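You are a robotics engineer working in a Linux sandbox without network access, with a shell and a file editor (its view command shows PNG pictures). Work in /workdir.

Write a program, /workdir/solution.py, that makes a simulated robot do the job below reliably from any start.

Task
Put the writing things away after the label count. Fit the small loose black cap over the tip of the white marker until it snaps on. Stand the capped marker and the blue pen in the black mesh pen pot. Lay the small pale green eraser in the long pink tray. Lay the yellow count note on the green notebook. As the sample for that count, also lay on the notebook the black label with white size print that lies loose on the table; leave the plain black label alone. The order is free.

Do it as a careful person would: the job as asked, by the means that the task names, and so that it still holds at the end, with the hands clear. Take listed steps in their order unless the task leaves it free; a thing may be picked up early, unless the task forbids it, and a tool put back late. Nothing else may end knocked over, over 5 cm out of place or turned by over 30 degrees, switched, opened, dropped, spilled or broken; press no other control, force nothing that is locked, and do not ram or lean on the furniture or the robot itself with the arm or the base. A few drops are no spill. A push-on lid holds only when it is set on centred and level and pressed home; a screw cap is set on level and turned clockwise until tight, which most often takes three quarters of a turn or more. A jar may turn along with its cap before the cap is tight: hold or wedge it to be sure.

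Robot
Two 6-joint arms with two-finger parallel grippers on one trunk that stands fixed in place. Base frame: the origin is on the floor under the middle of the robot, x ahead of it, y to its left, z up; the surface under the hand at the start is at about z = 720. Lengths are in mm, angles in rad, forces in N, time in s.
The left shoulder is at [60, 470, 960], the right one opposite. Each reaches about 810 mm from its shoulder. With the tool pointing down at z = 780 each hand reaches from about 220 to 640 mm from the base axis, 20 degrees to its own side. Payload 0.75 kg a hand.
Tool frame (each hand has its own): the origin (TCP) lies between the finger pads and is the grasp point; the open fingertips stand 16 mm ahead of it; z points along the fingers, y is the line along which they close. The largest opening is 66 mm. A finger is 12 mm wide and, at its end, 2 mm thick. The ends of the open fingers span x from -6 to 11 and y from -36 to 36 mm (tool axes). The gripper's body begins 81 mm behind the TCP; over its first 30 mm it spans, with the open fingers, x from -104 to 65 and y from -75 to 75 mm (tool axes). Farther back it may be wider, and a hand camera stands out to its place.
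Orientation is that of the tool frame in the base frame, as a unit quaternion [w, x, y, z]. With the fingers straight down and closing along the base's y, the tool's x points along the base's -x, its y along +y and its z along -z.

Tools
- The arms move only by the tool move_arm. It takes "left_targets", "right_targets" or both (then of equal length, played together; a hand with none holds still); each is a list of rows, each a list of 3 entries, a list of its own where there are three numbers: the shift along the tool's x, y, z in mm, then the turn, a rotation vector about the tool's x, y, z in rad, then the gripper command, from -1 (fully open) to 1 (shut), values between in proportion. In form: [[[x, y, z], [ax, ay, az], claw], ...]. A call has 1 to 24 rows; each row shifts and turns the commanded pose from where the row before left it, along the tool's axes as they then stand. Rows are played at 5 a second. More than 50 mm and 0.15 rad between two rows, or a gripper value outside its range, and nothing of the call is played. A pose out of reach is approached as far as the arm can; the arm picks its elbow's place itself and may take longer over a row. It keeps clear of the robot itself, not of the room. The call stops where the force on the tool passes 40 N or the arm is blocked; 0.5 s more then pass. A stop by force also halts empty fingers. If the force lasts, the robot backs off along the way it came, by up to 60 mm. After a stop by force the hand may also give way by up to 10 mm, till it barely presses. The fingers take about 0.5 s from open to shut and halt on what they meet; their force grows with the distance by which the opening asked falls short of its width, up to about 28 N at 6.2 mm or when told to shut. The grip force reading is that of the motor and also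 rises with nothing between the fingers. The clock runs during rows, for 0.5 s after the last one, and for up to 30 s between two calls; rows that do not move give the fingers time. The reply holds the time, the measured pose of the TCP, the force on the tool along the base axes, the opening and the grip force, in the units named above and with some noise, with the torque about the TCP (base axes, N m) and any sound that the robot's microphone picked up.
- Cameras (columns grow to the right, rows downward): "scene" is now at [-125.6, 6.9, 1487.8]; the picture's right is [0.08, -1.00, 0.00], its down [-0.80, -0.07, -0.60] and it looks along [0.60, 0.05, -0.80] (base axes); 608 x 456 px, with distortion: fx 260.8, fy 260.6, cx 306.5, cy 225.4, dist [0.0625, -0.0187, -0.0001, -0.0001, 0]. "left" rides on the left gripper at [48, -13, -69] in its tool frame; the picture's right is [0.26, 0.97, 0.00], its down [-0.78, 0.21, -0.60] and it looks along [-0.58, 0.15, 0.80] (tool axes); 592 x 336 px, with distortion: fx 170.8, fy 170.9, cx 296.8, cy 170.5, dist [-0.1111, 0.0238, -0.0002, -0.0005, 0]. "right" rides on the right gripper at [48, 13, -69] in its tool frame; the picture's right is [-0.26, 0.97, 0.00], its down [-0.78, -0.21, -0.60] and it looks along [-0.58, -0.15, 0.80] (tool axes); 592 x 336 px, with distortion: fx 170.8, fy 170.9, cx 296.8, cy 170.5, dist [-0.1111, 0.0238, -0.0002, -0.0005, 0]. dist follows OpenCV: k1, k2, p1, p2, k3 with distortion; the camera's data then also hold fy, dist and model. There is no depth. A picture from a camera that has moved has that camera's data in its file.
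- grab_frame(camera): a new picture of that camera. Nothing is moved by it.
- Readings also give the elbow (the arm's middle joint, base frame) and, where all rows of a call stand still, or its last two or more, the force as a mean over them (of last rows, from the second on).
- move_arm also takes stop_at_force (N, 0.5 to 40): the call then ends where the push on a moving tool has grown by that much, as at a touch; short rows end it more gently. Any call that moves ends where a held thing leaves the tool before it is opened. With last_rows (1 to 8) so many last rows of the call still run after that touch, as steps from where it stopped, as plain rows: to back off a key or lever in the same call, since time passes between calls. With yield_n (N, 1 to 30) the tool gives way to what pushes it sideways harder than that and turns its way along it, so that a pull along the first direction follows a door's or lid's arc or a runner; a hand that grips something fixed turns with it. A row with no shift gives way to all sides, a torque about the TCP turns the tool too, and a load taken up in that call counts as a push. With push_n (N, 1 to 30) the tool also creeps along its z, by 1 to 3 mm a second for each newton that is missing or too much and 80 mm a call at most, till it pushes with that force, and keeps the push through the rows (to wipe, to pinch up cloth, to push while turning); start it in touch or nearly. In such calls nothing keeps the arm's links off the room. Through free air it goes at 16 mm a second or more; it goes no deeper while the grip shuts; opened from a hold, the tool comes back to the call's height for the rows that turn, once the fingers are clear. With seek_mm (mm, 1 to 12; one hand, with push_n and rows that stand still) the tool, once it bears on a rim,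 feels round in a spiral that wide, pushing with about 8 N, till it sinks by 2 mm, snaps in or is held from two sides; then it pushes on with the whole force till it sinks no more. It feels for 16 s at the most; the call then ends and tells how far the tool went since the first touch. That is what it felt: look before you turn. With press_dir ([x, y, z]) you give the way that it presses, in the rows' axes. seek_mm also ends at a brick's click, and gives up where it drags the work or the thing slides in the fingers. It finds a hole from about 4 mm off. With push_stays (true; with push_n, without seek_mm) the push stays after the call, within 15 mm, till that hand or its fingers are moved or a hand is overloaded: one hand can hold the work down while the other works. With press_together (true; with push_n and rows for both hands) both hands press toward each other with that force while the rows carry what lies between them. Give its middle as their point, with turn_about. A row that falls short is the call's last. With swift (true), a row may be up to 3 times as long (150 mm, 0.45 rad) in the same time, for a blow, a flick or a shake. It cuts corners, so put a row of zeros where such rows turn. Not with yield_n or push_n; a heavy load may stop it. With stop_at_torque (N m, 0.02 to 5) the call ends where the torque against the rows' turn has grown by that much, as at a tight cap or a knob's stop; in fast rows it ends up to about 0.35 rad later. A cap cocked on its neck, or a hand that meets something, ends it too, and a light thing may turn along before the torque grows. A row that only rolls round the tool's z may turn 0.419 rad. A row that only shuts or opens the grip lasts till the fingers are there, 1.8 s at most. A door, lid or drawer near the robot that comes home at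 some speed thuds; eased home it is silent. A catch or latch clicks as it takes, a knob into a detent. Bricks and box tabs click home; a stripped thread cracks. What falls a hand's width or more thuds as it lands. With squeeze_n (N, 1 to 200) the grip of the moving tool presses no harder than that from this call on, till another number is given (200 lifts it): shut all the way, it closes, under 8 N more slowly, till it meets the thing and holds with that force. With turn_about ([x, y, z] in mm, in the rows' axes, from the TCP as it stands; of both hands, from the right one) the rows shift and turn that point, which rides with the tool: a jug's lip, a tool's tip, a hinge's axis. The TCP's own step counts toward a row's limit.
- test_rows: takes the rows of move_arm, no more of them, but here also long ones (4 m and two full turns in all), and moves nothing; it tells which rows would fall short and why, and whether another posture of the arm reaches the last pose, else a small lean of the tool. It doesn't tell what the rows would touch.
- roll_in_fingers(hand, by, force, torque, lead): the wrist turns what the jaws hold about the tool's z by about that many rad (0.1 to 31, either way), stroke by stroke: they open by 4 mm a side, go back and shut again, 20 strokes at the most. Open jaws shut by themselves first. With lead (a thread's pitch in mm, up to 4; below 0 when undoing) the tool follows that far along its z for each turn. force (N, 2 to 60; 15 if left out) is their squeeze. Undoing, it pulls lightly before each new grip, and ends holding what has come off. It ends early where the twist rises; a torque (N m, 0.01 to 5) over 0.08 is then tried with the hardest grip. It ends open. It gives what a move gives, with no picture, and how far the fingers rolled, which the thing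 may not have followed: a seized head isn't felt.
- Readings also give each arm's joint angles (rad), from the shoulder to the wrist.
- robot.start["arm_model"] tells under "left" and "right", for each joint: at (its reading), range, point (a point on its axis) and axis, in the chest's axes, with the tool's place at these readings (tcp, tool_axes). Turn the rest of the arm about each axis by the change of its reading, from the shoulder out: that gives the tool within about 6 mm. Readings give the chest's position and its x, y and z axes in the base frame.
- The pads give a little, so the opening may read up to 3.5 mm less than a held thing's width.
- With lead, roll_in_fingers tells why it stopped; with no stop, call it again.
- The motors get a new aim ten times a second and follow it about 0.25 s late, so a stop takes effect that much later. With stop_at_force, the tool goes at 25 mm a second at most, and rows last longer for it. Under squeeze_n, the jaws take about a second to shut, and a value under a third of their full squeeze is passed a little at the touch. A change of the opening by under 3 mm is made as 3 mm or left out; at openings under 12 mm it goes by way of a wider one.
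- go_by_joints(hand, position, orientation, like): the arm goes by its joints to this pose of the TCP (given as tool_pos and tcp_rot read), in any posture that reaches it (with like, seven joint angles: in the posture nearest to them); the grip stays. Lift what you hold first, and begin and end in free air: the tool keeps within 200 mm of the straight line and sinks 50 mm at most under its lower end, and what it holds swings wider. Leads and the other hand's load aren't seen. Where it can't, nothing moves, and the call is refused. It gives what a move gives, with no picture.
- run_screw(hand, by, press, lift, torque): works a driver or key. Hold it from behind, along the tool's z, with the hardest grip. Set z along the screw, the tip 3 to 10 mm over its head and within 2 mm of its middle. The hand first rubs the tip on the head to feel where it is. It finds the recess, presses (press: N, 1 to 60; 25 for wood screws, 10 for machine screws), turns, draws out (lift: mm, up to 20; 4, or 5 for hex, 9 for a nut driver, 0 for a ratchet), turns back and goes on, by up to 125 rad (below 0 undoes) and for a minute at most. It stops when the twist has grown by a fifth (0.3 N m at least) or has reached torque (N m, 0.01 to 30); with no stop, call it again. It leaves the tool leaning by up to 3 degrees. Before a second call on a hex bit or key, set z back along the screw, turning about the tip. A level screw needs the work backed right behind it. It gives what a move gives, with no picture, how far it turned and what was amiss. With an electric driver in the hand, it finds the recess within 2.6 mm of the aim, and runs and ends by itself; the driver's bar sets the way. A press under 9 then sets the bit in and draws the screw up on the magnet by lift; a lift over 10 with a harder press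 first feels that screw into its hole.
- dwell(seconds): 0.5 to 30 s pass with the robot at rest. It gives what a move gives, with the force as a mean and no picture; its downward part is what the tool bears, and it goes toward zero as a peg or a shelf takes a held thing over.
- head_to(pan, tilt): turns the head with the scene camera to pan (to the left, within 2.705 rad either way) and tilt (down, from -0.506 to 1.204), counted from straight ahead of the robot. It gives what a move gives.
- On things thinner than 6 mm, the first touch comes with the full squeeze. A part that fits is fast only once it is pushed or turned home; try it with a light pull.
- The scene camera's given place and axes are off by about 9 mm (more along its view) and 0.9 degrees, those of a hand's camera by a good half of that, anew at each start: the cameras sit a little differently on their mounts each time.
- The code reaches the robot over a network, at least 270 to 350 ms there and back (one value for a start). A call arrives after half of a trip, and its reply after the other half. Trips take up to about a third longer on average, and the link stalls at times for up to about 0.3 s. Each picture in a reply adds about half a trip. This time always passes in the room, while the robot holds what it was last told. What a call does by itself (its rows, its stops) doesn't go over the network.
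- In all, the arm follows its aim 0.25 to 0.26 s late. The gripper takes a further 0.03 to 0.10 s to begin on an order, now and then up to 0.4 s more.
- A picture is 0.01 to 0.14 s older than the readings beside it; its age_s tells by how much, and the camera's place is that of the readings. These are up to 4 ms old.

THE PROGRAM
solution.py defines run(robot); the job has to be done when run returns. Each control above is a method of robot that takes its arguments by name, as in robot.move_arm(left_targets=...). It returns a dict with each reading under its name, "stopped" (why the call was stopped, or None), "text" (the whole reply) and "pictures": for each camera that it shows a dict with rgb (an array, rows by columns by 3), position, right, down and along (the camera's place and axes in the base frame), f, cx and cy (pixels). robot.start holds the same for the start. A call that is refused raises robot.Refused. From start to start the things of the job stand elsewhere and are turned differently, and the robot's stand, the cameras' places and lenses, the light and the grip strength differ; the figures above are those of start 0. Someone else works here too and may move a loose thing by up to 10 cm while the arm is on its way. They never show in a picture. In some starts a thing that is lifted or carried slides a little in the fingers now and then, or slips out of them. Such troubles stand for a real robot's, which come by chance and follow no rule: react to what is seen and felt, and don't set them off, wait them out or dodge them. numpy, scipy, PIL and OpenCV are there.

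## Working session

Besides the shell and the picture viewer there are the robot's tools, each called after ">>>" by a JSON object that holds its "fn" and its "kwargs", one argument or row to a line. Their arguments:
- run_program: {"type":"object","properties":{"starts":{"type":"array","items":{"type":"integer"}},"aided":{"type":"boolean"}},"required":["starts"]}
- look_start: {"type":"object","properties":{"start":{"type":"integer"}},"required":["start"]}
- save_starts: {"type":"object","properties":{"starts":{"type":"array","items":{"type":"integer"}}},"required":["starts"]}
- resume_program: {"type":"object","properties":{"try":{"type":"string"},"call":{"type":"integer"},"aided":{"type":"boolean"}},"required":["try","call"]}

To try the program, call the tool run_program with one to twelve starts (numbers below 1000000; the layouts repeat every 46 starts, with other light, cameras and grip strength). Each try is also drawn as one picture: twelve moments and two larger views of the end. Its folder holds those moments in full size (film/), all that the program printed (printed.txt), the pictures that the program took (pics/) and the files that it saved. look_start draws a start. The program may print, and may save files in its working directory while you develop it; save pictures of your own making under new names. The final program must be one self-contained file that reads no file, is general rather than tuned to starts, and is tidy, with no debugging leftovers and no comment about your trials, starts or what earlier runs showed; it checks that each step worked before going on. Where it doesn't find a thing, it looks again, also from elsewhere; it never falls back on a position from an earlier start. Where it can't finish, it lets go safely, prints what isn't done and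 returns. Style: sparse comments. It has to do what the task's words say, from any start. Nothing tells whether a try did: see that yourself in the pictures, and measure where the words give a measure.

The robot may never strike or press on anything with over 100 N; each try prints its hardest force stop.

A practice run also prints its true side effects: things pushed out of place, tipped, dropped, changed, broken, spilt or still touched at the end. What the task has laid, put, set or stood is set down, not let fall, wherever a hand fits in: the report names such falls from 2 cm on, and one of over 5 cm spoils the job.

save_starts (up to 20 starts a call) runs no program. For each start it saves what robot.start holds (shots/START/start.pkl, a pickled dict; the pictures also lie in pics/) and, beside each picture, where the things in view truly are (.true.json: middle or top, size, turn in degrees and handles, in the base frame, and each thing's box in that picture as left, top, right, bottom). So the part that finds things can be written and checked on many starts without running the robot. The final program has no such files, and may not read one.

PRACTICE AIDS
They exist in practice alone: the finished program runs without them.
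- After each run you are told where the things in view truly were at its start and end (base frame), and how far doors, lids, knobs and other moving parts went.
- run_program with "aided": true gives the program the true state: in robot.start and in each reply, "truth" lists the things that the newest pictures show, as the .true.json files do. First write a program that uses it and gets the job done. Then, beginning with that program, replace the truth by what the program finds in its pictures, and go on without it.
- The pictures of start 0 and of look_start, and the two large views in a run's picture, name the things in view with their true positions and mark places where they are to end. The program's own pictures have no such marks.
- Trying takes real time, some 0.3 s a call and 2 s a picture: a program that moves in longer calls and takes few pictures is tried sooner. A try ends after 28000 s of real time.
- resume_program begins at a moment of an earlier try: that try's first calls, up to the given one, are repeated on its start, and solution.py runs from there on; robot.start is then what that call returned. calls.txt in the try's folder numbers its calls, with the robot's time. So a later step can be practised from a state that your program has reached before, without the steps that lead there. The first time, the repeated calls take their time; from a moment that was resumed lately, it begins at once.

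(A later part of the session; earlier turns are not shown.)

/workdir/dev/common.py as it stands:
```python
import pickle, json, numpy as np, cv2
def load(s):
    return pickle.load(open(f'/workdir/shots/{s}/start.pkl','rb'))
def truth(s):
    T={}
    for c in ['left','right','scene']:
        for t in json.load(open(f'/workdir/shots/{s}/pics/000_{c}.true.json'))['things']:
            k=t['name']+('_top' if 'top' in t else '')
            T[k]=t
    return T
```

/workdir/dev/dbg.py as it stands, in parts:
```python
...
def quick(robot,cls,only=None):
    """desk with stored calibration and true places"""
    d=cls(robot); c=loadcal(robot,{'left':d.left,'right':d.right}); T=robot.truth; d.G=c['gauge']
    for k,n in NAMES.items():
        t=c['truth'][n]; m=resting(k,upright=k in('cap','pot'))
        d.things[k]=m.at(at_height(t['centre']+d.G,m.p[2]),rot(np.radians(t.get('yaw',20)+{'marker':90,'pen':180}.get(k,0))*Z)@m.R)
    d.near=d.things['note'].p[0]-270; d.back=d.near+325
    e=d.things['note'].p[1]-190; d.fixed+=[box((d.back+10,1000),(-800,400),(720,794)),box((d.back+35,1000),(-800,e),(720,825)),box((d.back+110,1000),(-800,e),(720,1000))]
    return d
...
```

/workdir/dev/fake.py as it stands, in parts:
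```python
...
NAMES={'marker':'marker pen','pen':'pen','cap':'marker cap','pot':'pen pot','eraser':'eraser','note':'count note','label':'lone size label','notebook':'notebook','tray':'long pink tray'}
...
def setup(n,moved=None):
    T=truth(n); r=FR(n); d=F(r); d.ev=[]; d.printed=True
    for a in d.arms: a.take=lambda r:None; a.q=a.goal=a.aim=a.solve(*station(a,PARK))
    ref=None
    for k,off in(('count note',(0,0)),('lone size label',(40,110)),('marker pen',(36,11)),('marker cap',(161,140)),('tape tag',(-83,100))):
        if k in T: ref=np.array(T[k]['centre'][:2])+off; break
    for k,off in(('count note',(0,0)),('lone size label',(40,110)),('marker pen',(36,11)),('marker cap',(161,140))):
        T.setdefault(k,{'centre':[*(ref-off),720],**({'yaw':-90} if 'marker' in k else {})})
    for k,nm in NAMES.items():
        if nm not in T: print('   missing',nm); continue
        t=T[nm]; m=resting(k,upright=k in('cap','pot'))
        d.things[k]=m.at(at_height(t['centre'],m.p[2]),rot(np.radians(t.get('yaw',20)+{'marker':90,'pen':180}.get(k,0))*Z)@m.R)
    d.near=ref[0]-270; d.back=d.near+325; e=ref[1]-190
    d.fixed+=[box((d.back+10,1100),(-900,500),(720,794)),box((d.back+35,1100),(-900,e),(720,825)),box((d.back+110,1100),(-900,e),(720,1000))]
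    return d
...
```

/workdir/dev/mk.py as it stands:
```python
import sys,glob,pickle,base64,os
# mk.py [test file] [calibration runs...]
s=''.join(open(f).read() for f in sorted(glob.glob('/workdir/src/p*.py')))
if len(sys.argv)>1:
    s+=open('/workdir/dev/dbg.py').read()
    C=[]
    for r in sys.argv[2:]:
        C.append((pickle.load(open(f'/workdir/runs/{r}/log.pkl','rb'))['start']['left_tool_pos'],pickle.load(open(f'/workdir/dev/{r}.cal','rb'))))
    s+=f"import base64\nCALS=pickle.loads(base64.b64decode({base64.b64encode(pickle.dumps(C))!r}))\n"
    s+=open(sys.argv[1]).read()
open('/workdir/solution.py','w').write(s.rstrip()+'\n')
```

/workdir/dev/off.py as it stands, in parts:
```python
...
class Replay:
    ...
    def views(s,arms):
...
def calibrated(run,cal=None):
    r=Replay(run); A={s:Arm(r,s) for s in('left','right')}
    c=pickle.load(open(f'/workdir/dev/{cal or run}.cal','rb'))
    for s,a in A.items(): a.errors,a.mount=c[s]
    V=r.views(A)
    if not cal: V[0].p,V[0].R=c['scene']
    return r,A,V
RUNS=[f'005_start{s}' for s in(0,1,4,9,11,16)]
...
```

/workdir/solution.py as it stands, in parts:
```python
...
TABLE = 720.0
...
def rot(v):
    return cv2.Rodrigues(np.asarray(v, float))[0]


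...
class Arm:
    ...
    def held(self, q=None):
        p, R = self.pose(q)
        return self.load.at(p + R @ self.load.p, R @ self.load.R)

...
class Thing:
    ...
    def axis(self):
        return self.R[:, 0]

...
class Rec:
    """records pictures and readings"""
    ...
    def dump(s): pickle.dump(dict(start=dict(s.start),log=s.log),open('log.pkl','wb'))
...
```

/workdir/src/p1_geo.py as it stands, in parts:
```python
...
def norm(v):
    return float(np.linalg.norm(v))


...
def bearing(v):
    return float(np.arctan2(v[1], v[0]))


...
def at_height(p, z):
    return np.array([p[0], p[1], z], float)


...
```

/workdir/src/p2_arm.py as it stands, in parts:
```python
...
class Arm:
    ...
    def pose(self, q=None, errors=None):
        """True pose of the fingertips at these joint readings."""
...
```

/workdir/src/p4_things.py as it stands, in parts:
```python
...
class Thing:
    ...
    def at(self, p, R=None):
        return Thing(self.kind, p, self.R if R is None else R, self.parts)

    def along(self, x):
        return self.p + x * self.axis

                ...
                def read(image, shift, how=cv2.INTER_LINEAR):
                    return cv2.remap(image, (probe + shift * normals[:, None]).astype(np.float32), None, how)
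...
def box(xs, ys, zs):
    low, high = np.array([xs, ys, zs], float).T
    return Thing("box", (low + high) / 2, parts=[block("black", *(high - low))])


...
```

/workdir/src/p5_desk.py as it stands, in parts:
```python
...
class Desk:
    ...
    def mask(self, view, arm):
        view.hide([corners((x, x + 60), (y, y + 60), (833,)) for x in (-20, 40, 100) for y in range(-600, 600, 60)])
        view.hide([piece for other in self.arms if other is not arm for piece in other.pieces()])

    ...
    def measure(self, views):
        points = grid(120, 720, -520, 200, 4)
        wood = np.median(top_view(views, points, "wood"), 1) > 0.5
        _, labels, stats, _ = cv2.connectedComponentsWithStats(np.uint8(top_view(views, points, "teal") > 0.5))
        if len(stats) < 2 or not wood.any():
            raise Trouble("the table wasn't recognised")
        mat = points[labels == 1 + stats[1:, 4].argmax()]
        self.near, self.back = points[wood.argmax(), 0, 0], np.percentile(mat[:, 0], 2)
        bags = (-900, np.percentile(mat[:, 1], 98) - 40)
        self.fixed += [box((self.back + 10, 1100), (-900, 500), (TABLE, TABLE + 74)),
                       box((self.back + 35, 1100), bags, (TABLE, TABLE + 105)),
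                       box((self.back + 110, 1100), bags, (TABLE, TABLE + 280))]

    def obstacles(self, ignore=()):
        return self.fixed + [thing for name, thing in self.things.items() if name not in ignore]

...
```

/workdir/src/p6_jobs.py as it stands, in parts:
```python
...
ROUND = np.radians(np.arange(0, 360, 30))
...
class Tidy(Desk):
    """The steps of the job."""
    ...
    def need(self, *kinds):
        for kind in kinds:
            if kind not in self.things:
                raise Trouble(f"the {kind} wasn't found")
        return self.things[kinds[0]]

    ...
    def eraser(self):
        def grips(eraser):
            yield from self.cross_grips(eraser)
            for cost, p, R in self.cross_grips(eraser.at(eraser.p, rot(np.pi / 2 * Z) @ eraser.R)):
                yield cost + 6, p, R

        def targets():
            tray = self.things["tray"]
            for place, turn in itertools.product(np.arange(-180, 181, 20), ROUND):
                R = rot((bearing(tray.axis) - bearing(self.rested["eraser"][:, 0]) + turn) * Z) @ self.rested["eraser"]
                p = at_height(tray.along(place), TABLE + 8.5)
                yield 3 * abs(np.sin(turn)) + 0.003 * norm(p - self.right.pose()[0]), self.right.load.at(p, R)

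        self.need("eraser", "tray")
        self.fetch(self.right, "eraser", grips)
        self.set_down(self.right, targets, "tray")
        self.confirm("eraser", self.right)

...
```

View /workdir/start0/pics/000_scene.png

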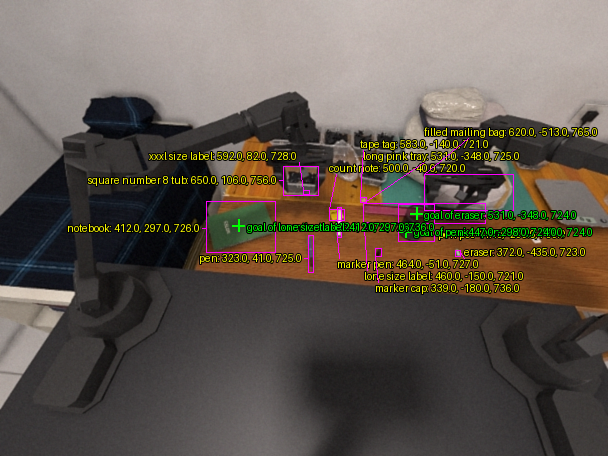

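```bash
cd /workdir/dev && python3 -c "
from common import *
for n in range(40):
    T=truth(n)
    def g(k):
        t=T.get(k)
        return '   ----    ' if t is None else '(%3.0f,%4.0f,%4.0f)'%(t['centre'][0],t['centre'][1],t.get('yaw',0))
    print(n,*[k[:4]+g(k) for k in ('count note','pen','eraser','pen pot','notebook','long pink tray')])
"
```

```text
0 coun(500, -40,   0) pen(323,  41,-172) eras(372,-435,   3) pen (447,-298,  97) note(412, 297,  27) long(531,-348,  89)
1 coun(450,  10,   0) pen(254, -47, -36) eras(288,-375, -33) pen    ----     note(293, 278,-131) long(470,-281,  84)
2 coun(450,  60,   0) pen(250,  70,-122) eras(325,-122, -68) pen (373,-214, -23) note(376, 254,  81) long(475,-235, -90)
3 coun(450,  60,   0) pen(309, 166,-164) eras(235, -88, -14) pen (348,-222,  97) note(373, 316, 111) long(468,-221,  89)
4 coun(400,  10,   0) pen(225, -52,-180) eras(233,-240, 125) pen (331,-185, -98) note(261, 254, -80) long(415,-316,  89)
5 coun(450,  60,   0) pen(267,  99, -54) eras(341, -92,-161) pen    ----     note(310, 338, -76) long   ----    
6 coun(500,  10,   0) pen(288,  63, -50) eras(454,-309,  -6) pen (422,-239,  80) note(435, 302,  24) long   ----    
7 coun(500, -40,   0) pen(398, -81, 178) eras(278,-220,-113) pen (395,-335,  12) note(389, 266,  53) long(525,-335, -90)
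8 coun(500, -40,   0) pen(320, -37, 151) eras(366,-365,-156) pen (391,-249,-180) note(436, 301, -83) long(517,-334,  86)
9 coun(450,  60,   0) pen(371,   0, 166) eras(291,-114,-132) pen (340,-219,  81) note(289, 330,-113) long   ----    
10 coun(500,  10,   0) pen(411,  97, -14) eras(418,-355,  46) pen (393,-208,-136) note(355, 285,  96) long(536,-290,  89)
11 coun(500, -40,   0) pen(368,-130,  -7) eras(279,-431,-145) pen (289,-277,  14) note(425, 212,  10) long(526,-335, -90)
12 coun(450,  10,   0) pen(233,  65,-154) eras(358,-163,  76) pen (378,-244,  84) note(317, 298, 156) long(475,-285, -90)
13 coun(500, -40,   0) pen(300,-142,  -7) eras(280,-443, -68) pen (330,-298,-144) note(329, 233, -30) long(526,-335, -90)
14 coun(450,  60,   0) pen(270,  31,  67) eras(346,-282, -59) pen (357,-178,-158) note(332, 342,-102) long(475,-235, -90)
15 coun(450, -40,   0) pen(256,  -6,-157) eras(348,-198, 119) pen    ----     note(299, 281,  46) long   ----    
16 coun(450, -40,   0) pen(247, -59, 179) eras(349,-405, 104) pen (382,-324, -95) note(353, 130, -13) long(475,-335, -90)
17 coun(450,  10,   0) pen(311, -38,  97) eras(283,-349, 176) pen (357,-272,  90) note(293, 309, -65) long(476,-285, -90)
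18 coun(500, -40,   0) pen(262, -37,  60) eras(263,-398,   9) pen (432,-229,  75) note(313, 174, 151) long(525,-335, -90)
19 coun(500, -40,   0) pen(294,  31, 143) eras(258,-342, -49) pen (304,-265, 167) note(469, 164,   6) long(525,-335, -90)
20 coun(450, -40,   0) pen(227,-117,  97) eras(337,-189, 119) pen (314,-339, 143) note(302, 180,-172) long(476,-335, -90)
21 coun(500, -40,   0) pen(307, -52, 157) eras(374,-360, -81) pen (415,-271,  71) note(358, 293, -44) long(526,-335, -90)
22 coun(500, -40,   0) pen(321,-102, -32) eras(260,-298,-175) pen (425,-241,  44) note(419, 203,  37) long   ----    
23 coun(450,  10,   0) pen(254,  13,  13) eras(269,-253, 165) pen (368,-234,  17) note(331, 239, 163) long   ----    
24 coun(500, -40,   0) pen(272, -71,-120) eras(340,-467, -63) pen (426,-382, 107) note(431, 221,-154) long(526,-335, -90)
25 coun(500, -40,   0) pen(260, -64, -88) eras(286,-281, 145) pen (401,-233, -90) note(409, 311,-129) long(525,-335, -90)
26 coun(450,  10,   0) pen(226,   5, -72) eras(399,-319,  35) pen (272,-273, 115) note(344, 204, 101) long(475,-285, -90)
27 coun(500, -40,   0) pen(300, -37,  32) eras(277,-413, -79) pen (423,-324,  24) note(426, 265, 146) long(525,-335, -90)
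28 coun(450,  10,   0) pen(356,  83, -20) eras(251,-186,-140) pen (352,-221,-165) note(308, 279,  46) long(475,-285, -90)
29 coun(450,  60,   0) pen(238,  44,-171) eras(304,-329,  65) pen (370,-126, -47) note(340, 293,  -4) long(472,-199,  89)
30 coun(500, -40,   0) pen(293,  16,  57) eras(454,-336, 178) pen (348,-334, -67) note(352, 268,  34) long(526,-335, -90)
31 coun(500,  10,   0) pen(338,  57, -10) eras(330,-357,  92) pen (308,-218, 178) note(355, 244, 111) long(526,-285, -90)
32 coun(500, -40,   0) pen(312,  28, -15) eras(285,-395,   2) pen (420,-295, -35) note(369, 197,-132) long(525,-335, -90)
33 coun(500,  10,   0) pen(456,  58, 176) eras(324,-223,-176) pen (410,-243,   6) note(402, 228,-120) long(504,-259,  92)
34 coun(450, -40,   0) pen(315,  53,   9) eras(421,-300, 144) pen (392,-216, -88) note(359, 237, 171) long(475,-335, -90)
35 coun(500, -40,   0) pen(281,  24,  25) eras(252,-306,  17) pen (434,-320,-120) note(355, 214,  -5) long(534,-292, -91)
36 coun(450,  10,   0) pen(224, -23, 142) eras(278,-294,  63) pen (364,-231,-125) note(350, 361,  11) long(475,-285, -90)
37 coun(450,  60,   0) pen(253,  53, -65) eras(281,-279, -20) pen (391,-246,  19) note(320, 327, -10) long(475,-235, -90)
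38 coun(450,  60,   0) pen(308,  98,   5) eras(238,-343, -27) pen (320,-294,   4) note(328, 332,-160) long(475,-235, -90)
39 coun(500,  10,   0) pen(269, -39,-136) eras(337,-215,-106) pen (423,-269,-152) note(402, 334, 158) long(526,-285, -90)
```

```bash
cd /workdir/dev && python3 -c "
from common import *
import collections
A={}
for n in (0,7,8,11,13,18,19,21,22,24,25,27,30,32,35):
    T=truth(n)
    for k,t in T.items():
        A.setdefault(k,t)
for k,t in sorted(A.items(),key=lambda kv:kv[1].get('centre',kv[1].get('top'))[0]):
    print(k,t.get('centre',t.get('top')),t.get('size'),t.get('yaw'),t.get('top_z'))
"; ls /workdir/runs/005_start0 /workdir/runs/005_start0/pics | head -50
```

```text
pen [323.0, 41.0, 725.0] [142.0, 12.0, 10.0] -172.0 None
marker cap [339.0, -180.0, 736.0] [14.0, 16.0, 33.0] -90.0 None
eraser [372.0, -435.0, 723.0] [24.0, 10.0, 7.0] 3.0 None
notebook [412.0, 297.0, 726.0] [155.0, 210.0, 13.0] 27.0 None
pen pot_top [447.0, -298.0, 724.0] [55.0, 55.0] 97.0 None
pen pot [447.0, -298.0, 769.0] [80.0, 80.0, 98.0] 97.0 None
count slip [450.0, -700.0, 720.0] None None 721.0
lone size label [460.0, -150.0, 721.0] None None 721.0
marker pen [464.0, -51.0, 727.0] [14.0, 14.0, 129.0] -90.0 None
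count note [500.0, -40.0, 720.0] None None 721.0
pen tray_top [531.0, -348.0, 724.0] [412.0, 35.0] 89.0 None
long pink tray [531.0, -348.0, 725.0] [420.0, 43.0, 11.0] 89.0 None
tape tag [583.0, -140.0, 721.0] [20.0, 26.0, 0.0] -72.0 None
xxxl size label [592.0, 82.0, 728.0] None None 733.0
filled mailing bag [620.0, -513.0, 765.0] None None 821.0
square number 8 tub [650.0, 106.0, 756.0] [159.0, 159.0, 72.0] -90.0 None
stray blank label [652.0, -108.0, 721.0] None None 721.0
sack of cloth offcuts [721.0, -474.0, 770.0] [412.0, 110.0, 100.0] -90.0 None
number 7 tub [728.0, -184.0, 742.0] [105.0, 158.0, 44.0] -101.0 None
/workdir/runs/005_start0:
calls.txt
film
film.png
log.pkl
pics
printed.txt
solution.py

/workdir/runs/005_start0/pics:
000_left.json
000_left.png
000_right.json
000_right.png
000_scene.json
000_scene.png
005_scene.json
005_scene.png
007_left.json
007_left.png
010_left.json
010_left.png
012_left.json
012_left.png
015_left.json
015_left.png
017_left.json
017_left.png
020_left.json
020_left.png
022_left.json
022_left.png
025_left.json
025_left.png
027_left.json
027_left.png
030_left.json
030_left.png
034_right.json
034_right.png
036_right.json
036_right.png
039_right.json
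039_right.png
042_right.json
042_right.png
044_right.json
044_right.png
047_right.json
047_right.png
```

```bash
cd /workdir && python3 - <<'E'
import re
s=open('src/p5_desk.py').read()
old=s[s.index("        bags = (-900"):s.index("    def obstacles")]
new='''        self.fence(np.percentile(mat[:, 1], 98))

    def fence(self, left):
        """Keep out of the tubs and bags that stand behind and beside the cutting mat."""
        self.fixed += [box((self.back + 10, 1100), (left + 190, 600), (TABLE, TABLE + 74)),
                       box((self.back + 75, 1100), (-900, 600), (TABLE, TABLE + 74)),
                       box((self.back + 30, 1100), (-900, left - 140), (TABLE, TABLE + 103)),
                       box((self.back + 110, 1100), (-900, left - 40), (TABLE, TABLE + 280))]

'''
s=s.replace(old,new)
open('src/p5_desk.py','w').write(s)
s=open('dev/fake.py').read()
s=s.replace("""; e=ref[1]-190
    d.fixed+=[box((d.back+10,1100),(-900,500),(720,794)),box((d.back+35,1100),(-900,e),(720,825)),box((d.back+110,1100),(-900,e),(720,1000))]""","; d.fence(ref[1]-150)")
s=s.replace("""    for k,nm in NAMES.items():
        if nm not in T""","""    T.setdefault('long pink tray',{'centre':[ref[0]+26,ref[1]-295,725],'yaw':-90})
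    T.setdefault('pen pot',{'centre':{1:[291,-198,0],5:[330,-260,0],15:[340,-300,0]}.get(n),'yaw':0})
    for k,nm in NAMES.items():
        if nm not in T""")
open('dev/fake.py','w').write(s)
s=open('dev/dbg.py').read()
i=s.index("    e=d.things['note'].p[1]-190"); j=s.index("\n",i)
s=s[:i]+"    d.fence(d.things['note'].p[1]-150)"+s[j:]
open('dev/dbg.py','w').write(s)
E
cd dev && cat > x.py <<'E'
from off import *
for run in RUNS:
    r,A,V=calibrated(run)
    d=Tidy(r); d.arms=d.left,d.right=A['left'],A['right']
    for v in V: d.mask(v,getattr(v,'arm',None)) if not hasattr(v,'arm') else None
    d.measure(V); T=r.truth
    print(run,d.near,d.back,T['count note']['centre'],[ (np.round(b.p+b.low),np.round(b.p+b.high)) for b in d.fixed[1:2]+d.fixed[3:4]])
E
python3 x.py
```

```text
005_start0 236.0 572.0 [500.0, -40.0, 720.0] [(array([582., -30., 720.]), array([1100.,  600.,  794.])), (array([ 602., -900.,  720.]), array([1100., -360.,  823.]))]
005_start1 188.0 508.0 [450.0, 10.0, 720.0] [(array([518.,  14., 720.]), array([1100.,  600.,  794.])), (array([ 538., -900.,  720.]), array([1100., -316.,  823.]))]
005_start4 148.0 452.0 [400.0, 10.0, 720.0] [(array([462.,  14., 720.]), array([1100.,  600.,  794.])), (array([ 482., -900.,  720.]), array([1100., -316.,  823.]))]
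005_start9 180.0 504.0 [450.0, 60.0, 720.0] [(array([514.,  70., 720.]), array([1100.,  600.,  794.])), (array([ 534., -900.,  720.]), array([1100., -260.,  823.]))]
005_start11 232.0 556.0 [500.0, -40.0, 720.0] [(array([566., -34., 720.]), array([1100.,  600.,  794.])), (array([ 586., -900.,  720.]), array([1100., -364.,  823.]))]
005_start16 176.0 500.0 [450.0, -40.0, 720.0] [(array([510., -34., 720.]), array([1100.,  600.,  794.])), (array([ 530., -900.,  720.]), array([1100., -364.,  823.]))]
```

```bash
cd /workdir && python3 - <<'E'
s=open('src/p5_desk.py').read()
s=s.replace("""        self.near, self.back = points[wood.argmax(), 0, 0], np.percentile(mat[:, 0], 2)
""","""        self.near = points[wood.argmax(), 0, 0]
        self.back = min(np.percentile(mat[:, 0], 2), self.near + 325)
""").replace("left + 190","left + 220").replace("left - 140","left - 130")
open('src/p5_desk.py','w').write(s)
s=open('dev/fake.py').read()
s=s.replace("d.fence(ref[1]-150)","d.fence(ref[1]-180)")
open('dev/fake.py','w').write(s)
s=open('dev/dbg.py').read()
s=s.replace("p[1]-150)","p[1]-180)")
open('dev/dbg.py','w').write(s)
s=open('src/p6_jobs.py').read()
old=s[s.index("            for place, turn in itertools.product(np.arange(-180, 181, 20), ROUND):"):s.index('        self.need("eraser", "tray")')]
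new='''            rested = self.rested["eraser"]
            for place, turn, tilt in itertools.product(np.arange(-180, 181, 20), ROUND, (0, 0.15, -0.15)):
                R = rot((bearing(tray.axis) - bearing(rested[:, 0]) + turn) * Z) @ rested
                p = at_height(tray.along(place), TABLE + 8.5 + 9 * abs(tilt))
                yield (3 * abs(np.sin(turn)) + 20 * abs(tilt) + 0.003 * norm(p - self.right.pose()[0]),
                       self.right.load.at(p, rot(tilt * tray.axis) @ R))

'''
s=s.replace(old,new)
open('src/p6_jobs.py','w').write(s)
E
cd dev && export OMP_NUM_THREADS=1 OPENBLAS_NUM_THREADS=1 && (timeout 550 python3 fake.py 0 1 2 3 4 > f0.txt 2>&1 & timeout 550 python3 fake.py 5 6 7 8 9 > f1.txt 2>&1; wait); cat f0.txt f1.txt | uniq -c | cut -c1-220
```

```text
      1 0 r:eras0 eras! slide l:labe0 labe! r:mark0 lay-r l:mark0 r:cap0 capp! l:pen0 pen! slide l:note0 note!  [105, 1067] 6
      1 1 r:eras10 eras! slide l:labe0 labe! l:mark20 r:cap16 capp! l:pen8 pen! l:note14 note!  [87, 874] 6
      1 pen: the hands find no place to meet
      1 2 r:eras10 eras! l:labe14 labe! l:mark20 r:cap0 capp! l:pen20 lay-l l:note0 note! l:pen0 pen!  [118, 1085] 18
      1 3 r:eras20 eras! l:labe14 labe! l:mark20 r:cap0 capp! l:pen0 pen! l:note0 note!  [81, 825] 4
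      1 pen: the hands find no place to meet
      1 4 r:eras30 eras! slide l:labe14 labe! l:mark20 r:cap0 capp! l:pen21 lay-l l:note0 note! l:pen0 pen!  [124, 1195] 13
      1 5 r:eras0 eras! l:labe14 labe! l:mark20 r:cap0 capp! l:pen20 pen! l:note0 note!  [81, 834] 4
      1 6 r:eras20 eras! slide l:labe0 labe! l:mark20 r:cap0 capp! l:pen10 pen! slide l:note0 note!  [93, 925] 7
      1 7 r:eras0 eras! slide l:labe14 labe! r:mark0 lay-r l:mark0 r:cap0 capp! r:pen0 lay-r l:pen0 pen! slide l:note0 note!  [115, 1168] 8
      1 eraser: no free way for the right hand
      1 8 r:eras30 lay-r slide l:labe14 labe! r:mark0 lay-r l:mark10 r:cap8 capp! l:pen10 pen! slide l:note0 note! r:eras30 eras!  [117, 1240] 10
      1 9 r:eras13 eras! l:labe14 labe! l:mark20 r:cap0 capp! l:pen10 pen! l:note0 note!  [81, 848] 5
```

```bash
cd /workdir && cat > dev/full.py <<'E'
LOG=open('dbg.txt','w'); ROB=[None]; DEPTH=[0]
def log(*w):
    r=ROB[0]; print(f'[{len(r.log)}|{r.log[-1][2].get("time",0) if r.log else 0:.0f}]'+' '*DEPTH[0],*[np.round(x,2) if isinstance(x,(float,tuple,np.ndarray)) else x for x in w],file=LOG,flush=True)
def desc(t):
    if t is None: return 'None'
    s=f'{t.kind} {t.p} yaw {np.degrees(bearing(t.axis)):.0f} up {np.degrees(np.arcsin(np.clip(t.axis[2],-1,1))):.0f} m {t.match:.2f}'
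    n=NAMES.get(t.kind.split()[-1]); T=ROB[0].truth
    return s+(f' true {T[n]["centre"]}' if n in T else '')
def wrap(cls,name,pre=None,post=None):
    f=getattr(cls,name)
    def g(s,*a,**k):
        if pre: pre(s,*a,**k)
        DEPTH[0]+=1
        try: r=f(s,*a,**k)
        except Exception as e:
            if pre: log('!!',name,type(e).__name__,e)
            raise
        finally: DEPTH[0]-=1
        if post: post(s,r,*a,**k)
        return r
    setattr(cls,name,g)
def lean(a): return f'{a.side} p {a.pose()[0]} lean {np.degrees(np.arccos(min(1,-a.pose()[1][2,2]))):.0f} w {a.width} g {a.grip} F {a.force}'
wrap(Tidy,'take_stock',lambda s,*a,**k:log('take_stock'),lambda s,r,*a,**k:[log('  ',desc(t),'DONE'*(n in s.done)) for n,t in s.things.items()])
wrap(Tidy,'refind',None,lambda s,r,kind,*a,**k:log('refind',r,desc(s.things[kind])))
wrap(Tidy,'pick',lambda s,a,k,*x:log('pick',a.side,k),lambda s,r,a,*x:log('picked',lean(a)))
wrap(Tidy,'lower',None,lambda s,r,a,p,*x:log('lowered',lean(a),'miss',a.pose()[0]-p))
wrap(Tidy,'set_down',lambda s,a,*x,**k:log('set_down',a.side,a.load.kind),lambda s,r,a,*x,**k:log('set',lean(a)))
wrap(Tidy,'sight_load',None,lambda s,r,a,*x,**k:log('sight',a.side,r,'in hand',a.load.p,np.round(a.load.axis,3).tolist(),desc(a.held())))
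wrap(Tidy,'holding',None,lambda s,r,a:log('holding',a.side,r,a.width))
wrap(Tidy,'confirm',lambda s,k,a:log('confirm',k),lambda s,r,k,a:log('confirmed',desc(s.things[k])))
for n in('slide','meet','hand_over','push_cap_home','recover','withdraw'):
    wrap(Tidy,n,lambda s,*a,n=n,**k:log(n))
wrap(Arm,'send',None,lambda s,r,*a,**k:[log('STOP',s.side,r)] if r else [log('heard',l) for l in s.reply['text'].split('\n') if 'heard' in l])
run0=run
def run(robot):
    ROB[0]=robot=Rec(robot)
    try: run0(robot)
    finally: robot.dump()
_cal=calibrate
def calibrate(arms,views):
    r=_cal(arms,views); log('calib',r)
    pickle.dump({**{a.side:(a.errors,a.mount) for a in arms},'scene':(views[0].p,views[0].R)},open('cal.pkl','wb')); return r
E
python3 dev/mk.py dev/full.py && python3 -c "import ast;ast.parse(open('solution.py').read())" && cat dev/last.sh
```

```text
ls -d /workdir/runs/* | tail -${1:-1} | sed 's#/workdir/##'
```

>>> {"fn": "run_program", "kwargs": {
  "starts": [9,1],
  "aided": true
}}

```text
start 9: the program ran to its end; ended at 983 s after 438 calls; force stops 0; side effects: none; picture: runs/015_start9/film.png
truly, at the start (base frame, mm): marker pen middle [414.0, 49.0, 727.0], turned -90.0 degrees; pen pot top [340.0, -219.0, 724.0], turned 81.0 degrees; pen middle [371.0, 0.0, 725.0], turned 166.0 degrees; eraser middle [291.0, -114.0, 723.0], turned -132.0 degrees; pen tray top [475.0, -235.0, 724.0], turned -90.0 degrees; count note middle [450.0, 60.0, 720.0], its own corners [[421.0, 73.0, 721.0], [436.0, 32.0, 720.0], [479.0, 47.0, 721.0], [465.0, 88.0, 721.0]], 100% lying open; notebook middle [289.0, 330.0, 726.0], turned -113.0 degrees; lone size label middle [410.0, -50.0, 721.0], its own corners [[396.0, -48.0, 721.0], [401.0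, -61.0, 721.0], [424.0, -52.0, 721.0], [419.0, -39.0, 721.0]], 100% lying open; pen pot middle [340.0, -219.0, 769.0], turned 81.0 degrees; marker cap middle [289.0, -80.0, 736.0], turned -90.0 degrees; xxxl size label middle [542.0, 182.0, 728.0], its own corners [[548.0, 194.0, 730.0], [536.0, 193.0, 725.0], [535.0, 170.0, 726.0], [548.0, 170.0, 733.0]], 100% lying open; xxxl size label middle [555.0, 236.0, 730.0], its own corners [[559.0, 222.0, 731.0], [568.0, 232.0, 733.0], [552.0, 249.0, 728.0], [542.0, 239.0, 728.0]], 100% lying open; xxxl size label middle [569.0, 157.0, 730.0], its own corners [[580.0, 166.0, 730.0], [582.0, 153.0, 730.0], [559.0, 148.0, 729.0], [556.0, 162.0, 731.0]], 100% lying open; square number 8 tub middle [600.0, 206.0, 756.0], turned -90.0 degrees; xxxl size label middle [581.0, 184.0, 730.0], its own corners [[581.0, 198.0, 729.0], [593.0, 191.0, 728.0], [580.0, 170.0, 731.0], [568.0, 178.0, 732.0]], 100% lying open; xxxl size label middle [585.0, 236.0, 731.0], its own corners [[571.0, 237.0, 731.0], [579.0, 249.0, 732.0], [599.0, 235.0, 731.0], [591.0, 224.0, 730.0]], 100% lying open
truly, at the end (base frame, mm): marker pen middle [364.0, -217.0, 789.0], turned -14.0 degrees; pen pot top [340.0, -219.0, 724.0], turned 81.0 degrees; pen middle [345.0, -194.0, 794.0], turned -86.0 degrees; pen tray top [476.0, -235.0, 724.0], turned -90.0 degrees; count note middle [327.0, 310.0, 736.0], its own corners [[298.0, 324.0, 734.0], [312.0, 283.0, 734.0], [356.0, 297.0, 734.0], [342.0, 338.0, 733.0]], 100% lying open; notebook middle [289.0, 330.0, 726.0], turned -113.0 degrees; lone size label middle [410.0, -50.0, 721.0], its own corners [[396.0, -48.0, 721.0], [401.0, -61.0, 721.0], [424.0, -52.0, 721.0], [419.0, -39.0, 721.0]], 100%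 lying open; marker cap middle [374.0, -218.0, 844.0], turned 64.0 degrees; count slip middle [400.0, -600.0, 720.0], its own corners [[388.0, -592.0, 721.0], [394.0, -613.0, 721.0], [411.0, -609.0, 721.0], [406.0, -587.0, 721.0]], 100% lying open; pen pot middle [340.0, -219.0, 769.0], turned 81.0 degrees; filled mailing bag middle [570.0, -413.0, 765.0]; long pink tray middle [476.0, -235.0, 725.0], turned -90.0 degrees
eraser: the tray isn't where it was
eraser: the tray isn't where it was
label: there is no way to slide the label
note: the note slipped out
eraser: the tray isn't where it was
pen: the pen isn't where it was
pen: the pen wasn't found
label: there is no way to slide the label
pen: the pen wasn't found
Everything is put away.

start 1: the program ran to its end; ended at 2026 s after 853 calls; force stops 0; side effects: none; picture: runs/015_start1/film.png
truly, at the start (base frame, mm): marker pen middle [414.0, -1.0, 727.0], turned -90.0 degrees; pen middle [254.0, -47.0, 725.0], turned -36.0 degrees; eraser middle [288.0, -375.0, 723.0], turned -33.0 degrees; pen tray top [470.0, -281.0, 724.0], turned 84.0 degrees; count note middle [450.0, 10.0, 720.0], its own corners [[421.0, 23.0, 721.0], [436.0, -18.0, 720.0], [479.0, -3.0, 721.0], [465.0, 38.0, 721.0]], 100% lying open; notebook middle [293.0, 278.0, 726.0], turned -131.0 degrees; lone size label middle [410.0, -100.0, 721.0], its own corners [[396.0, -98.0, 721.0], [401.0, -111.0, 721.0], [424.0, -102.0, 721.0], [419.0, -89.0, 721.0]], 100% lying open; long pink tray middle [470.0, -281.0, 725.0], turned 84.0 degrees; xxxl size label middle [542.0, 132.0, 728.0], its own corners [[548.0, 144.0, 730.0], [536.0, 144.0, 725.0], [535.0, 120.0, 726.0], [548.0, 120.0, 733.0]], 100% lying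 open; xxxl size label middle [548.0, 124.0, 729.0], its own corners [[544.0, 137.0, 727.0], [557.0, 135.0, 731.0], [553.0, 111.0, 731.0], [540.0, 113.0, 728.0]], 100% lying open; xxxl size label middle [556.0, 115.0, 727.0], its own corners [[565.0, 126.0, 728.0], [552.0, 128.0, 726.0], [547.0, 105.0, 726.0], [560.0, 102.0, 727.0]], 100% lying open; xxxl size label middle [550.0, 164.0, 729.0], its own corners [[559.0, 174.0, 730.0], [545.0, 177.0, 729.0], [541.0, 153.0, 728.0], [554.0, 151.0, 730.0]], 100% lying open; xxxl size label middle [569.0, 107.0, 730.0], its own corners [[580.0, 117.0, 730.0], [582.0, 103.0, 730.0], [559.0, 98.0, 729.0], [556.0, 112.0, 731.0]], 100% lying open; xxxl size label middle [561.0, 157.0, 732.0], its own corners [[548.0, 155.0, 733.0], [557.0, 144.0, 734.0], [575.0, 160.0, 730.0], [565.0, 171.0, 731.0]], 100% lying open; xxxl size label middle [571.0, 125.0, 730.0], its own corners [[580.0, 136.0, 729.0], [585.0, 123.0, 729.0], [563.0, 115.0, 732.0], [558.0, 128.0, 731.0]], 100% lying open; filled mailing bag middle [570.0, -463.0, 765.0]
truly, at the end (base frame, mm): marker pen middle [297.0, -188.0, 781.0], turned 22.0 degrees; pen pot top [291.0, -198.0, 724.0], turned 174.0 degrees; pen middle [290.0, -171.0, 795.0], turned -70.0 degrees; eraser middle [476.0, -222.0, 727.0], turned 84.0 degrees; pen tray top [470.0, -281.0, 724.0], turned 84.0 degrees; count note middle [300.0, 275.0, 733.0], its own corners [[282.0, 302.0, 733.0], [273.0, 259.0, 734.0], [317.0, 249.0, 733.0], [327.0, 292.0, 733.0]], 100% lying open; notebook middle [293.0, 278.0, 726.0], turned -131.0 degrees; lone size label middle [410.0, -100.0, 721.0], its own corners [[396.0, -98.0, 721.0], [401.0, -111.0, 721.0], [424.0, -102.0, 721.0], [419.0, -89.0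, 721.0]], 100% lying open; pen pot middle [291.0, -198.0, 769.0], turned 174.0 degrees; count slip middle [400.0, -650.0, 720.0], its own corners [[389.0, -642.0, 721.0], [394.0, -663.0, 721.0], [411.0, -658.0, 721.0], [406.0, -637.0, 721.0]], 100% lying open; long pink tray middle [470.0, -281.0, 725.0], turned 84.0 degrees; filled mailing bag middle [570.0, -463.0, 765.0]
label: the label isn't where it was
label: the label isn't where it was
marker: the cap isn't where it was
marker: the right hand can't reach
pen: the pot isn't where it was
pen: the pot isn't where it was
pen: the pot isn't where it was
pen: the pot isn't where it was
label: the label wasn't found
label: the label isn't where it was
marker: the marker isn't seen in the fingers
marker: the right hand can't reach
label: the label wasn't gripped
label: there is no way to slide the label
marker: the capped marker wasn't handed over
marker: the capped marker slipped out
label: there is no way to slide the label
label: the label wasn't found
Not done: label
```

```bash
cd /workdir && cut -c1-190 runs/015_start9/dbg.txt | head -150
```

```text
[38|0] calib [   0.9 2363. ]
[38|0] take_stock
[38|0]    notebook [285.7 327.2 726.5] yaw 67 up 0 m 0.70 true [289.0, 330.0, 726.0] 
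[38|0]    tray [ 470.7 -237.6  725.5] yaw 90 up 0 m 0.78 true [475.0, -235.0, 725.0] 
[38|0]    pot [ 334.2 -220.5  769. ] yaw 0 up 90 m 0.81 true [340.0, -219.0, 769.0] 
[38|0]    pen [362.1  -2.3 724.8] yaw -14 up 0 m 0.85 true [371.0, 0.0, 725.0] 
[38|0]    marker [410.9  46.6 726.7] yaw -1 up 0 m 0.92 true [414.0, 49.0, 727.0] 
[38|0]    note [446.2  57.7 720.3] yaw 19 up 0 m 0.74 true [450.0, 60.0, 720.0] 
[38|0]    cap [284.4 -81.7 736.5] yaw 0 up 90 m 0.71 true [289.0, -80.0, 736.0] 
[38|0]    eraser [ 285.6 -116.1  723.5] yaw 51 up 0 m 0.76 true [291.0, -114.0, 723.0] 
[38|0]    label [405.7 -52.3 720.3] yaw 21 up 0 m 0.86 true [410.0, -50.0, 721.0] 
[38|0] job eraser
[38|0] pick right eraser
[41|0]  refind 2.18 eraser [ 286.5 -115.   723.5] yaw 44 up 0 m 0.69 true [291.0, -114.0, 723.0]
[46|118]  lowered right p [ 286.3 -114.8  723.8] lean 8 w 33.8 g 0.2 F [-1.9 -3.1  3.2] miss [-0.1  0.2  0.7]
[50|124]  holding right True 7.6
[50|124] picked right p [ 286.5 -114.1  752.9] lean 8 w 7.6 g 33.4 F [ 5.9 11.9 -9.4]
[50|124] set_down right eraser
[52|0]  holding right True 7.6
[52|0]  !! set_down Trouble the tray isn't where it was
[52|0] recover
[52|0]  holding right True 7.6
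[53|130]  set_down right eraser
[60|145]  set right p [ 358.5 -109.   779.3] lean 8 w 18.7 g 0.1 F [ 0.2  0.7 -9.2]
[60|145] take_stock
[73|180]    notebook [286.4 326.6 726.5] yaw 66 up 0 m 0.62 true [289.0, 330.0, 726.0] 
[73|180]    tray [ 470.4 -237.1  725.5] yaw 90 up 0 m 0.64 true [475.0, -235.0, 725.0] 
[73|180]    pot [ 334.9 -218.8  769. ] yaw 0 up 90 m 0.53 true [340.0, -219.0, 769.0] 
[73|180]    pen [362.1  -1.9 724.8] yaw -14 up 0 m 0.74 true [371.0, 0.0, 725.0] 
[73|180]    marker [411.1  47.  726.7] yaw -1 up 0 m 0.74 true [414.0, 49.0, 727.0] 
[73|180]    note [446.5  57.6 720.3] yaw 18 up 0 m 0.64 true [450.0, 60.0, 720.0] 
[73|180]    cap [398.7 -52.5 736.5] yaw 0 up 90 m 0.46 true [291.0, -78.0, 736.0] 
[73|180]    eraser [ 359.1 -107.4  723.5] yaw -13 up 0 m 0.66 true [365.0, -106.0, 723.0] 
[73|180]    label [229.4 467.3 720.3] yaw 91 up 0 m 0.31 true [410.0, -50.0, 721.0] 
[73|180] job eraser
[73|180] pick right eraser
[76|0]  refind 0.6 eraser [ 359.4 -107.9  723.5] yaw -13 up 0 m 0.88 true [365.0, -106.0, 723.0]
[84|205]  lowered right p [ 359.6 -109.2  724.1] lean 13 w 33.8 g 0.1 F [-4.1 -6.1  3.4] miss [ 0.2 -1.3  0.2]
[88|211]  holding right True 7.6
[88|211] picked right p [ 359.9 -106.3  755. ] lean 13 w 7.6 g 32.8 F [ 7.4  9.8 -9.5]
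[88|211] set_down right eraser
[91|0]  holding right True 7.6
[91|0]  !! set_down Trouble the tray isn't where it was
[91|0] recover
[91|0]  holding right True 7.6
[92|224]  set_down right eraser
[100|246]  set right p [ 360.3 -110.4  779.2] lean 14 w 18.7 g 0.1 F [ 5.9  8.3 -8.9]
[100|246] take_stock
[113|282]    notebook [286.9 327.5 726.5] yaw 65 up 0 m 0.53 true [289.0, 330.0, 726.0] 
[113|282]    tray [ 471.  -236.3  725.5] yaw 90 up 0 m 0.69 true [475.0, -235.0, 725.0] 
[113|282]    pot [ 334.5 -217.7  769. ] yaw 0 up 90 m 0.76 true [340.0, -219.0, 769.0] 
[113|282]    pen [361.3  -1.8 724.8] yaw -14 up 0 m 0.72 true [371.0, 0.0, 725.0] 
[113|282]    marker [410.7  46.8 726.7] yaw -1 up 0 m 0.73 true [414.0, 49.0, 727.0] 
[113|282]    note [446.4  58.4 720.3] yaw 20 up 0 m 0.63 true [450.0, 60.0, 720.0] 
[113|282]    cap [287.3 -79.9 736.5] yaw 0 up 90 m 0.64 true [291.0, -78.0, 736.0] 
[113|282]    eraser [ 361.  -108.6  723.5] yaw -10 up 0 m 0.73 true [366.0, -107.0, 723.0] 
[113|282]    label [229.4 469.6 720.3] yaw 91 up 0 m 0.33 true [410.0, -50.0, 721.0] 
[113|282] job label
[113|282] pick left label
[115|0]  refind 67.02 label [199.5 412.6 720.3] yaw 67 up 0 m 0.41 true [410.0, -50.0, 721.0]
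[115|0]  !! pick Blocked no room or reach for the left hand
[115|0] slide
[115|0]  !! slide Blocked there is no way to slide the label
[115|0] recover
[117|294] job marker
[117|294] pick left marker
[120|0]  refind 0.26 marker [410.8  47.1 726.7] yaw -1 up 0 m 0.94 true [414.0, 49.0, 727.0]
[124|309]  lowered left p [409.7  47.6 722.7] lean 20 w 34.9 g 0.1 F [-11.   15.2   5.4] miss [ 0.3  0.5 -0.7]
[129|317]  holding left True 11.9
[129|317] picked left p [413.3  46.8 757.1] lean 21 w 11.9 g 33.1 F [ 4.9 -9.1 -8.8]
[129|317] pick right cap
[134|0]  refind 0.54 cap [287.3 -79.3 736.5] yaw 0 up 90 m 0.90 true [291.0, -78.0, 736.0]
[140|341]  lowered right p [287.1 -79.7 735.9] lean 0 w 33.5 g 0.1 F [-4.3 -7.9  5.9] miss [-0.2 -0.3 -2.1]
[144|348]  holding right True 12.6
[144|348] picked right p [281.6 -70.4 771.1] lean 1 w 12.6 g 33.0 F [ 0.8  0.8 -9.3]
[144|348] meet
[149|0]  sight left 0.84 in hand [ 0.   0.  -4.1] [0.96, -0.003, 0.281] marker [322.5  67.4 808.2] yaw -90 up 49 m 0.00 true [328.0, 66.0, 809.0]
[150|367] push_cap_home
[157|0]  sight left 0.74 in hand [ 2.5  0.2 -1.8] [0.932, 0.009, 0.362] marker [323.2  62.6 809.9] yaw -92 up 44 m 0.00 true [328.0, 65.0, 810.0]
[157|0]  holding left True 11.9
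[157|0]  sight right 0.95 in hand [-0.1  0.2  0.1] [0.079, 0.0, -0.997] cap [318.8   6.  877.9] yaw -97 up 49 m 0.00 true [323.0, 8.0, 879.0]
[157|0]  holding right True 12.6
[157|0]  apart [88.2  7.8]
[163|0]  sight left 0.77 in hand [ 2.4  0.2 -1.6] [0.934, 0.008, 0.358] marker [323.1  62.3 809.6] yaw -91 up 45 m 0.00 true [328.0, 64.0, 810.0]
[163|0]  holding left True 11.9
[163|0]  sight right 0.94 in hand [-1.1 -0.1  1.8] [0.048, -0.009, -0.999] cap [322.1  -3.6 874.2] yaw -89 up 43 m 0.00 true [326.0, -3.0, 877.0]
[163|0]  holding right True 12.6
[163|0]  apart [92.3  0.3]
[169|389]  in [76.7  1.6]
[170|391]  in [54.   2.3]
[171|393]  push 4 [53.8  2.2] False
[172|395]  push 7 [53.   2.5] True
[173|396] withdraw
[177|0] sight right 0.81 in hand [-0.3  0.1 54.9] [0.009, 0.001, -1.0] capped marker [321.3  64.  807.7] yaw -87 up 45 m 0.00 true [326.0, 67.0, 808.0]
[178|407] set_down right capped marker
[181|0]  holding right True 12.6
[181|0]  refind 4.08 pot [ 335.3 -221.7  769. ] yaw 0 up 90 m 0.74 true [340.0, -219.0, 769.0]
[181|0]  sight right 0.77 in hand [-0.4 -0.3 53.9] [-0.014, 0.007, -1.0] capped marker [ 357.7 -219.4  936.8] yaw 1 up 84 m 0.00 true [363.0, -217.0, 935.0]
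[191|433] set right p [ 363.9 -223.1  895.9] lean 8 w 23.4 g 0.1 F [ 0.  -1.2 -8.9]
[191|433] confirm capped marker
[192|0] confirmed capped marker [ 346.2 -233.9  783.4] yaw -42 up 67 m 0.00 true [364.0, -217.0, 789.0]
[192|0] job pen
[192|0] pick left pen
[197|0]  refind 1.9 pen [363.2  -2.  724.8] yaw -14 up 0 m 0.82 true [371.0, 0.0, 725.0]
[205|462]  lowered left p [387.4  -7.8 721.4] lean 9 w 33.8 g 0.1 F [-8.5 10.4  3.9] miss [ 0.   0.4 -1.2]
[211|471]  holding left True 10.4
[211|471] picked left p [389.2 -11.3 756.4] lean 10 w 10.4 g 32.4 F [ 15.4 -22.6  -7.7]
[211|471] hand_over
[211|471]  meet
[216|0]   sight left 0.8 in hand [-23.5   0.6  -8. ] [1.0, -0.012, 0.02] pen [321.5  72.5 808.2] yaw -88 up 52 m 0.00 true [327.0, 71.0, 810.0]
[224|0]  sight left 0.69 in hand [-23.8   1.   -4.9] [0.997, 0.0, 0.071] pen [320.8  69.7 808.2] yaw -89 up 49 m 0.00 true [327.0, 70.0, 812.0]
[228|505]  holding right True 9.4
[228|505]  holding left True 10.4
[228|505]  withdraw
[232|0] sight right 0.73 in hand [-1.6 -0.3 47.8] [0.049, -0.006, -0.999] pen [321.7  68.5 807.7] yaw -94 up 49 m 0.00 true [327.0, 68.0, 811.0]
[233|515] set_down right pen
[235|0]  holding right True 8.6
[235|0]  refind 1.46 pot [ 334.1 -220.8  769. ] yaw 0 up 90 m 0.79 true [340.0, -219.0, 769.0]
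[235|0]  sight right 0.67 in hand [-3.1 -1.5 48.2] [0.058, 0.015, -0.998] pen [ 340.  -197.9  942. ] yaw 65 up 81 m 0.00 true [347.0, -196.0, 946.0]
[243|536] set right p [ 351.2 -193.8  898.1] lean 5 w 20.9 g 0.1 F [ 1.2 -0.8 -9.4]
[243|536] confirm pen
[244|0] confirmed pen [ 332.9 -196.   792.9] yaw 79 up 76 m 0.00 true [345.0, -194.0, 794.0]
[244|0] job note
[244|0] pick left note
[248|0]  refind 1.52 note [445.3  58.8 720.3] yaw 19 up 0 m 0.98 true [450.0, 60.0, 721.0]
[254|557]  lowered left p [445.   58.4 723.3] lean 1 w 52.6 g 0.0 F [-7.4  6.3  3.8] miss [-0.3 -0.4  1.4]
[261|0]  holding left True 35.6
[261|0] picked left p [440.   48.  756.7] lean 1 w 35.6 g 0.1 F [ 19.6 -22.4  -6.7]
[261|0] set_down left note
[264|0]  holding left False 35.6
[264|0]  !! set_down Trouble the note slipped out
[264|0] recover
[266|0]  holding left False 35.6
[267|576] take_stock
[279|608]    notebook [286.1 325.9 726.5] yaw 67 up 0 m 0.54 true [289.0, 330.0, 726.0] 
[279|608]    tray [ 471.5 -234.5  725.5] yaw 90 up 0 m 0.63 true [475.0, -235.0, 725.0] 
[279|608]    pot [ 334.2 -220.   769. ] yaw 0 up 90 m 0.63 true [340.0, -219.0, 769.0] 
[279|608]    pen [ 342.2 -197.   792.5] yaw 89 up 75 m 0.00 true [345.0, -194.0, 794.0] DONE
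[279|608]    capped marker [ 344.4 -224.9  786.6] yaw -114 up 76 m 0.00 true [364.0, -217.0, 789.0] DONE
[279|608]    note [437.7  59.2 720.3] yaw 18 up 0 m 0.93 true [440.0, 60.0, 722.0] 
[279|608]    eraser [ 362.1 -108.6  723.5] yaw -13 up 0 m 0.61 true [366.0, -107.0, 723.0] 
[279|608] job note
[279|608] pick left note
[282|0]  refind 2.3 note [435.5  59.2 720.3] yaw 17 up 0 m 0.90 true [440.0, 60.0, 722.0]
[284|621]  lowered left p [435.6  59.1 723.7] lean 0 w 51.8 g 0.0 F [-13.4  15.1   6. ] miss [ 0.  -0.1  1.7]
[291|0]  holding left True 36.7
[291|0] picked left p [430.9  52.2 753.7] lean 0 w 36.7 g 0.0 F [ 19.5 -22.   -7.3]
[291|0] set_down left note
[294|0]  holding left True 36.7
[294|0]  refind 1.41 notebook [284.9 326.6 726.5] yaw 67 up 0 m 0.75 true [289.0, 330.0, 726.0]
```

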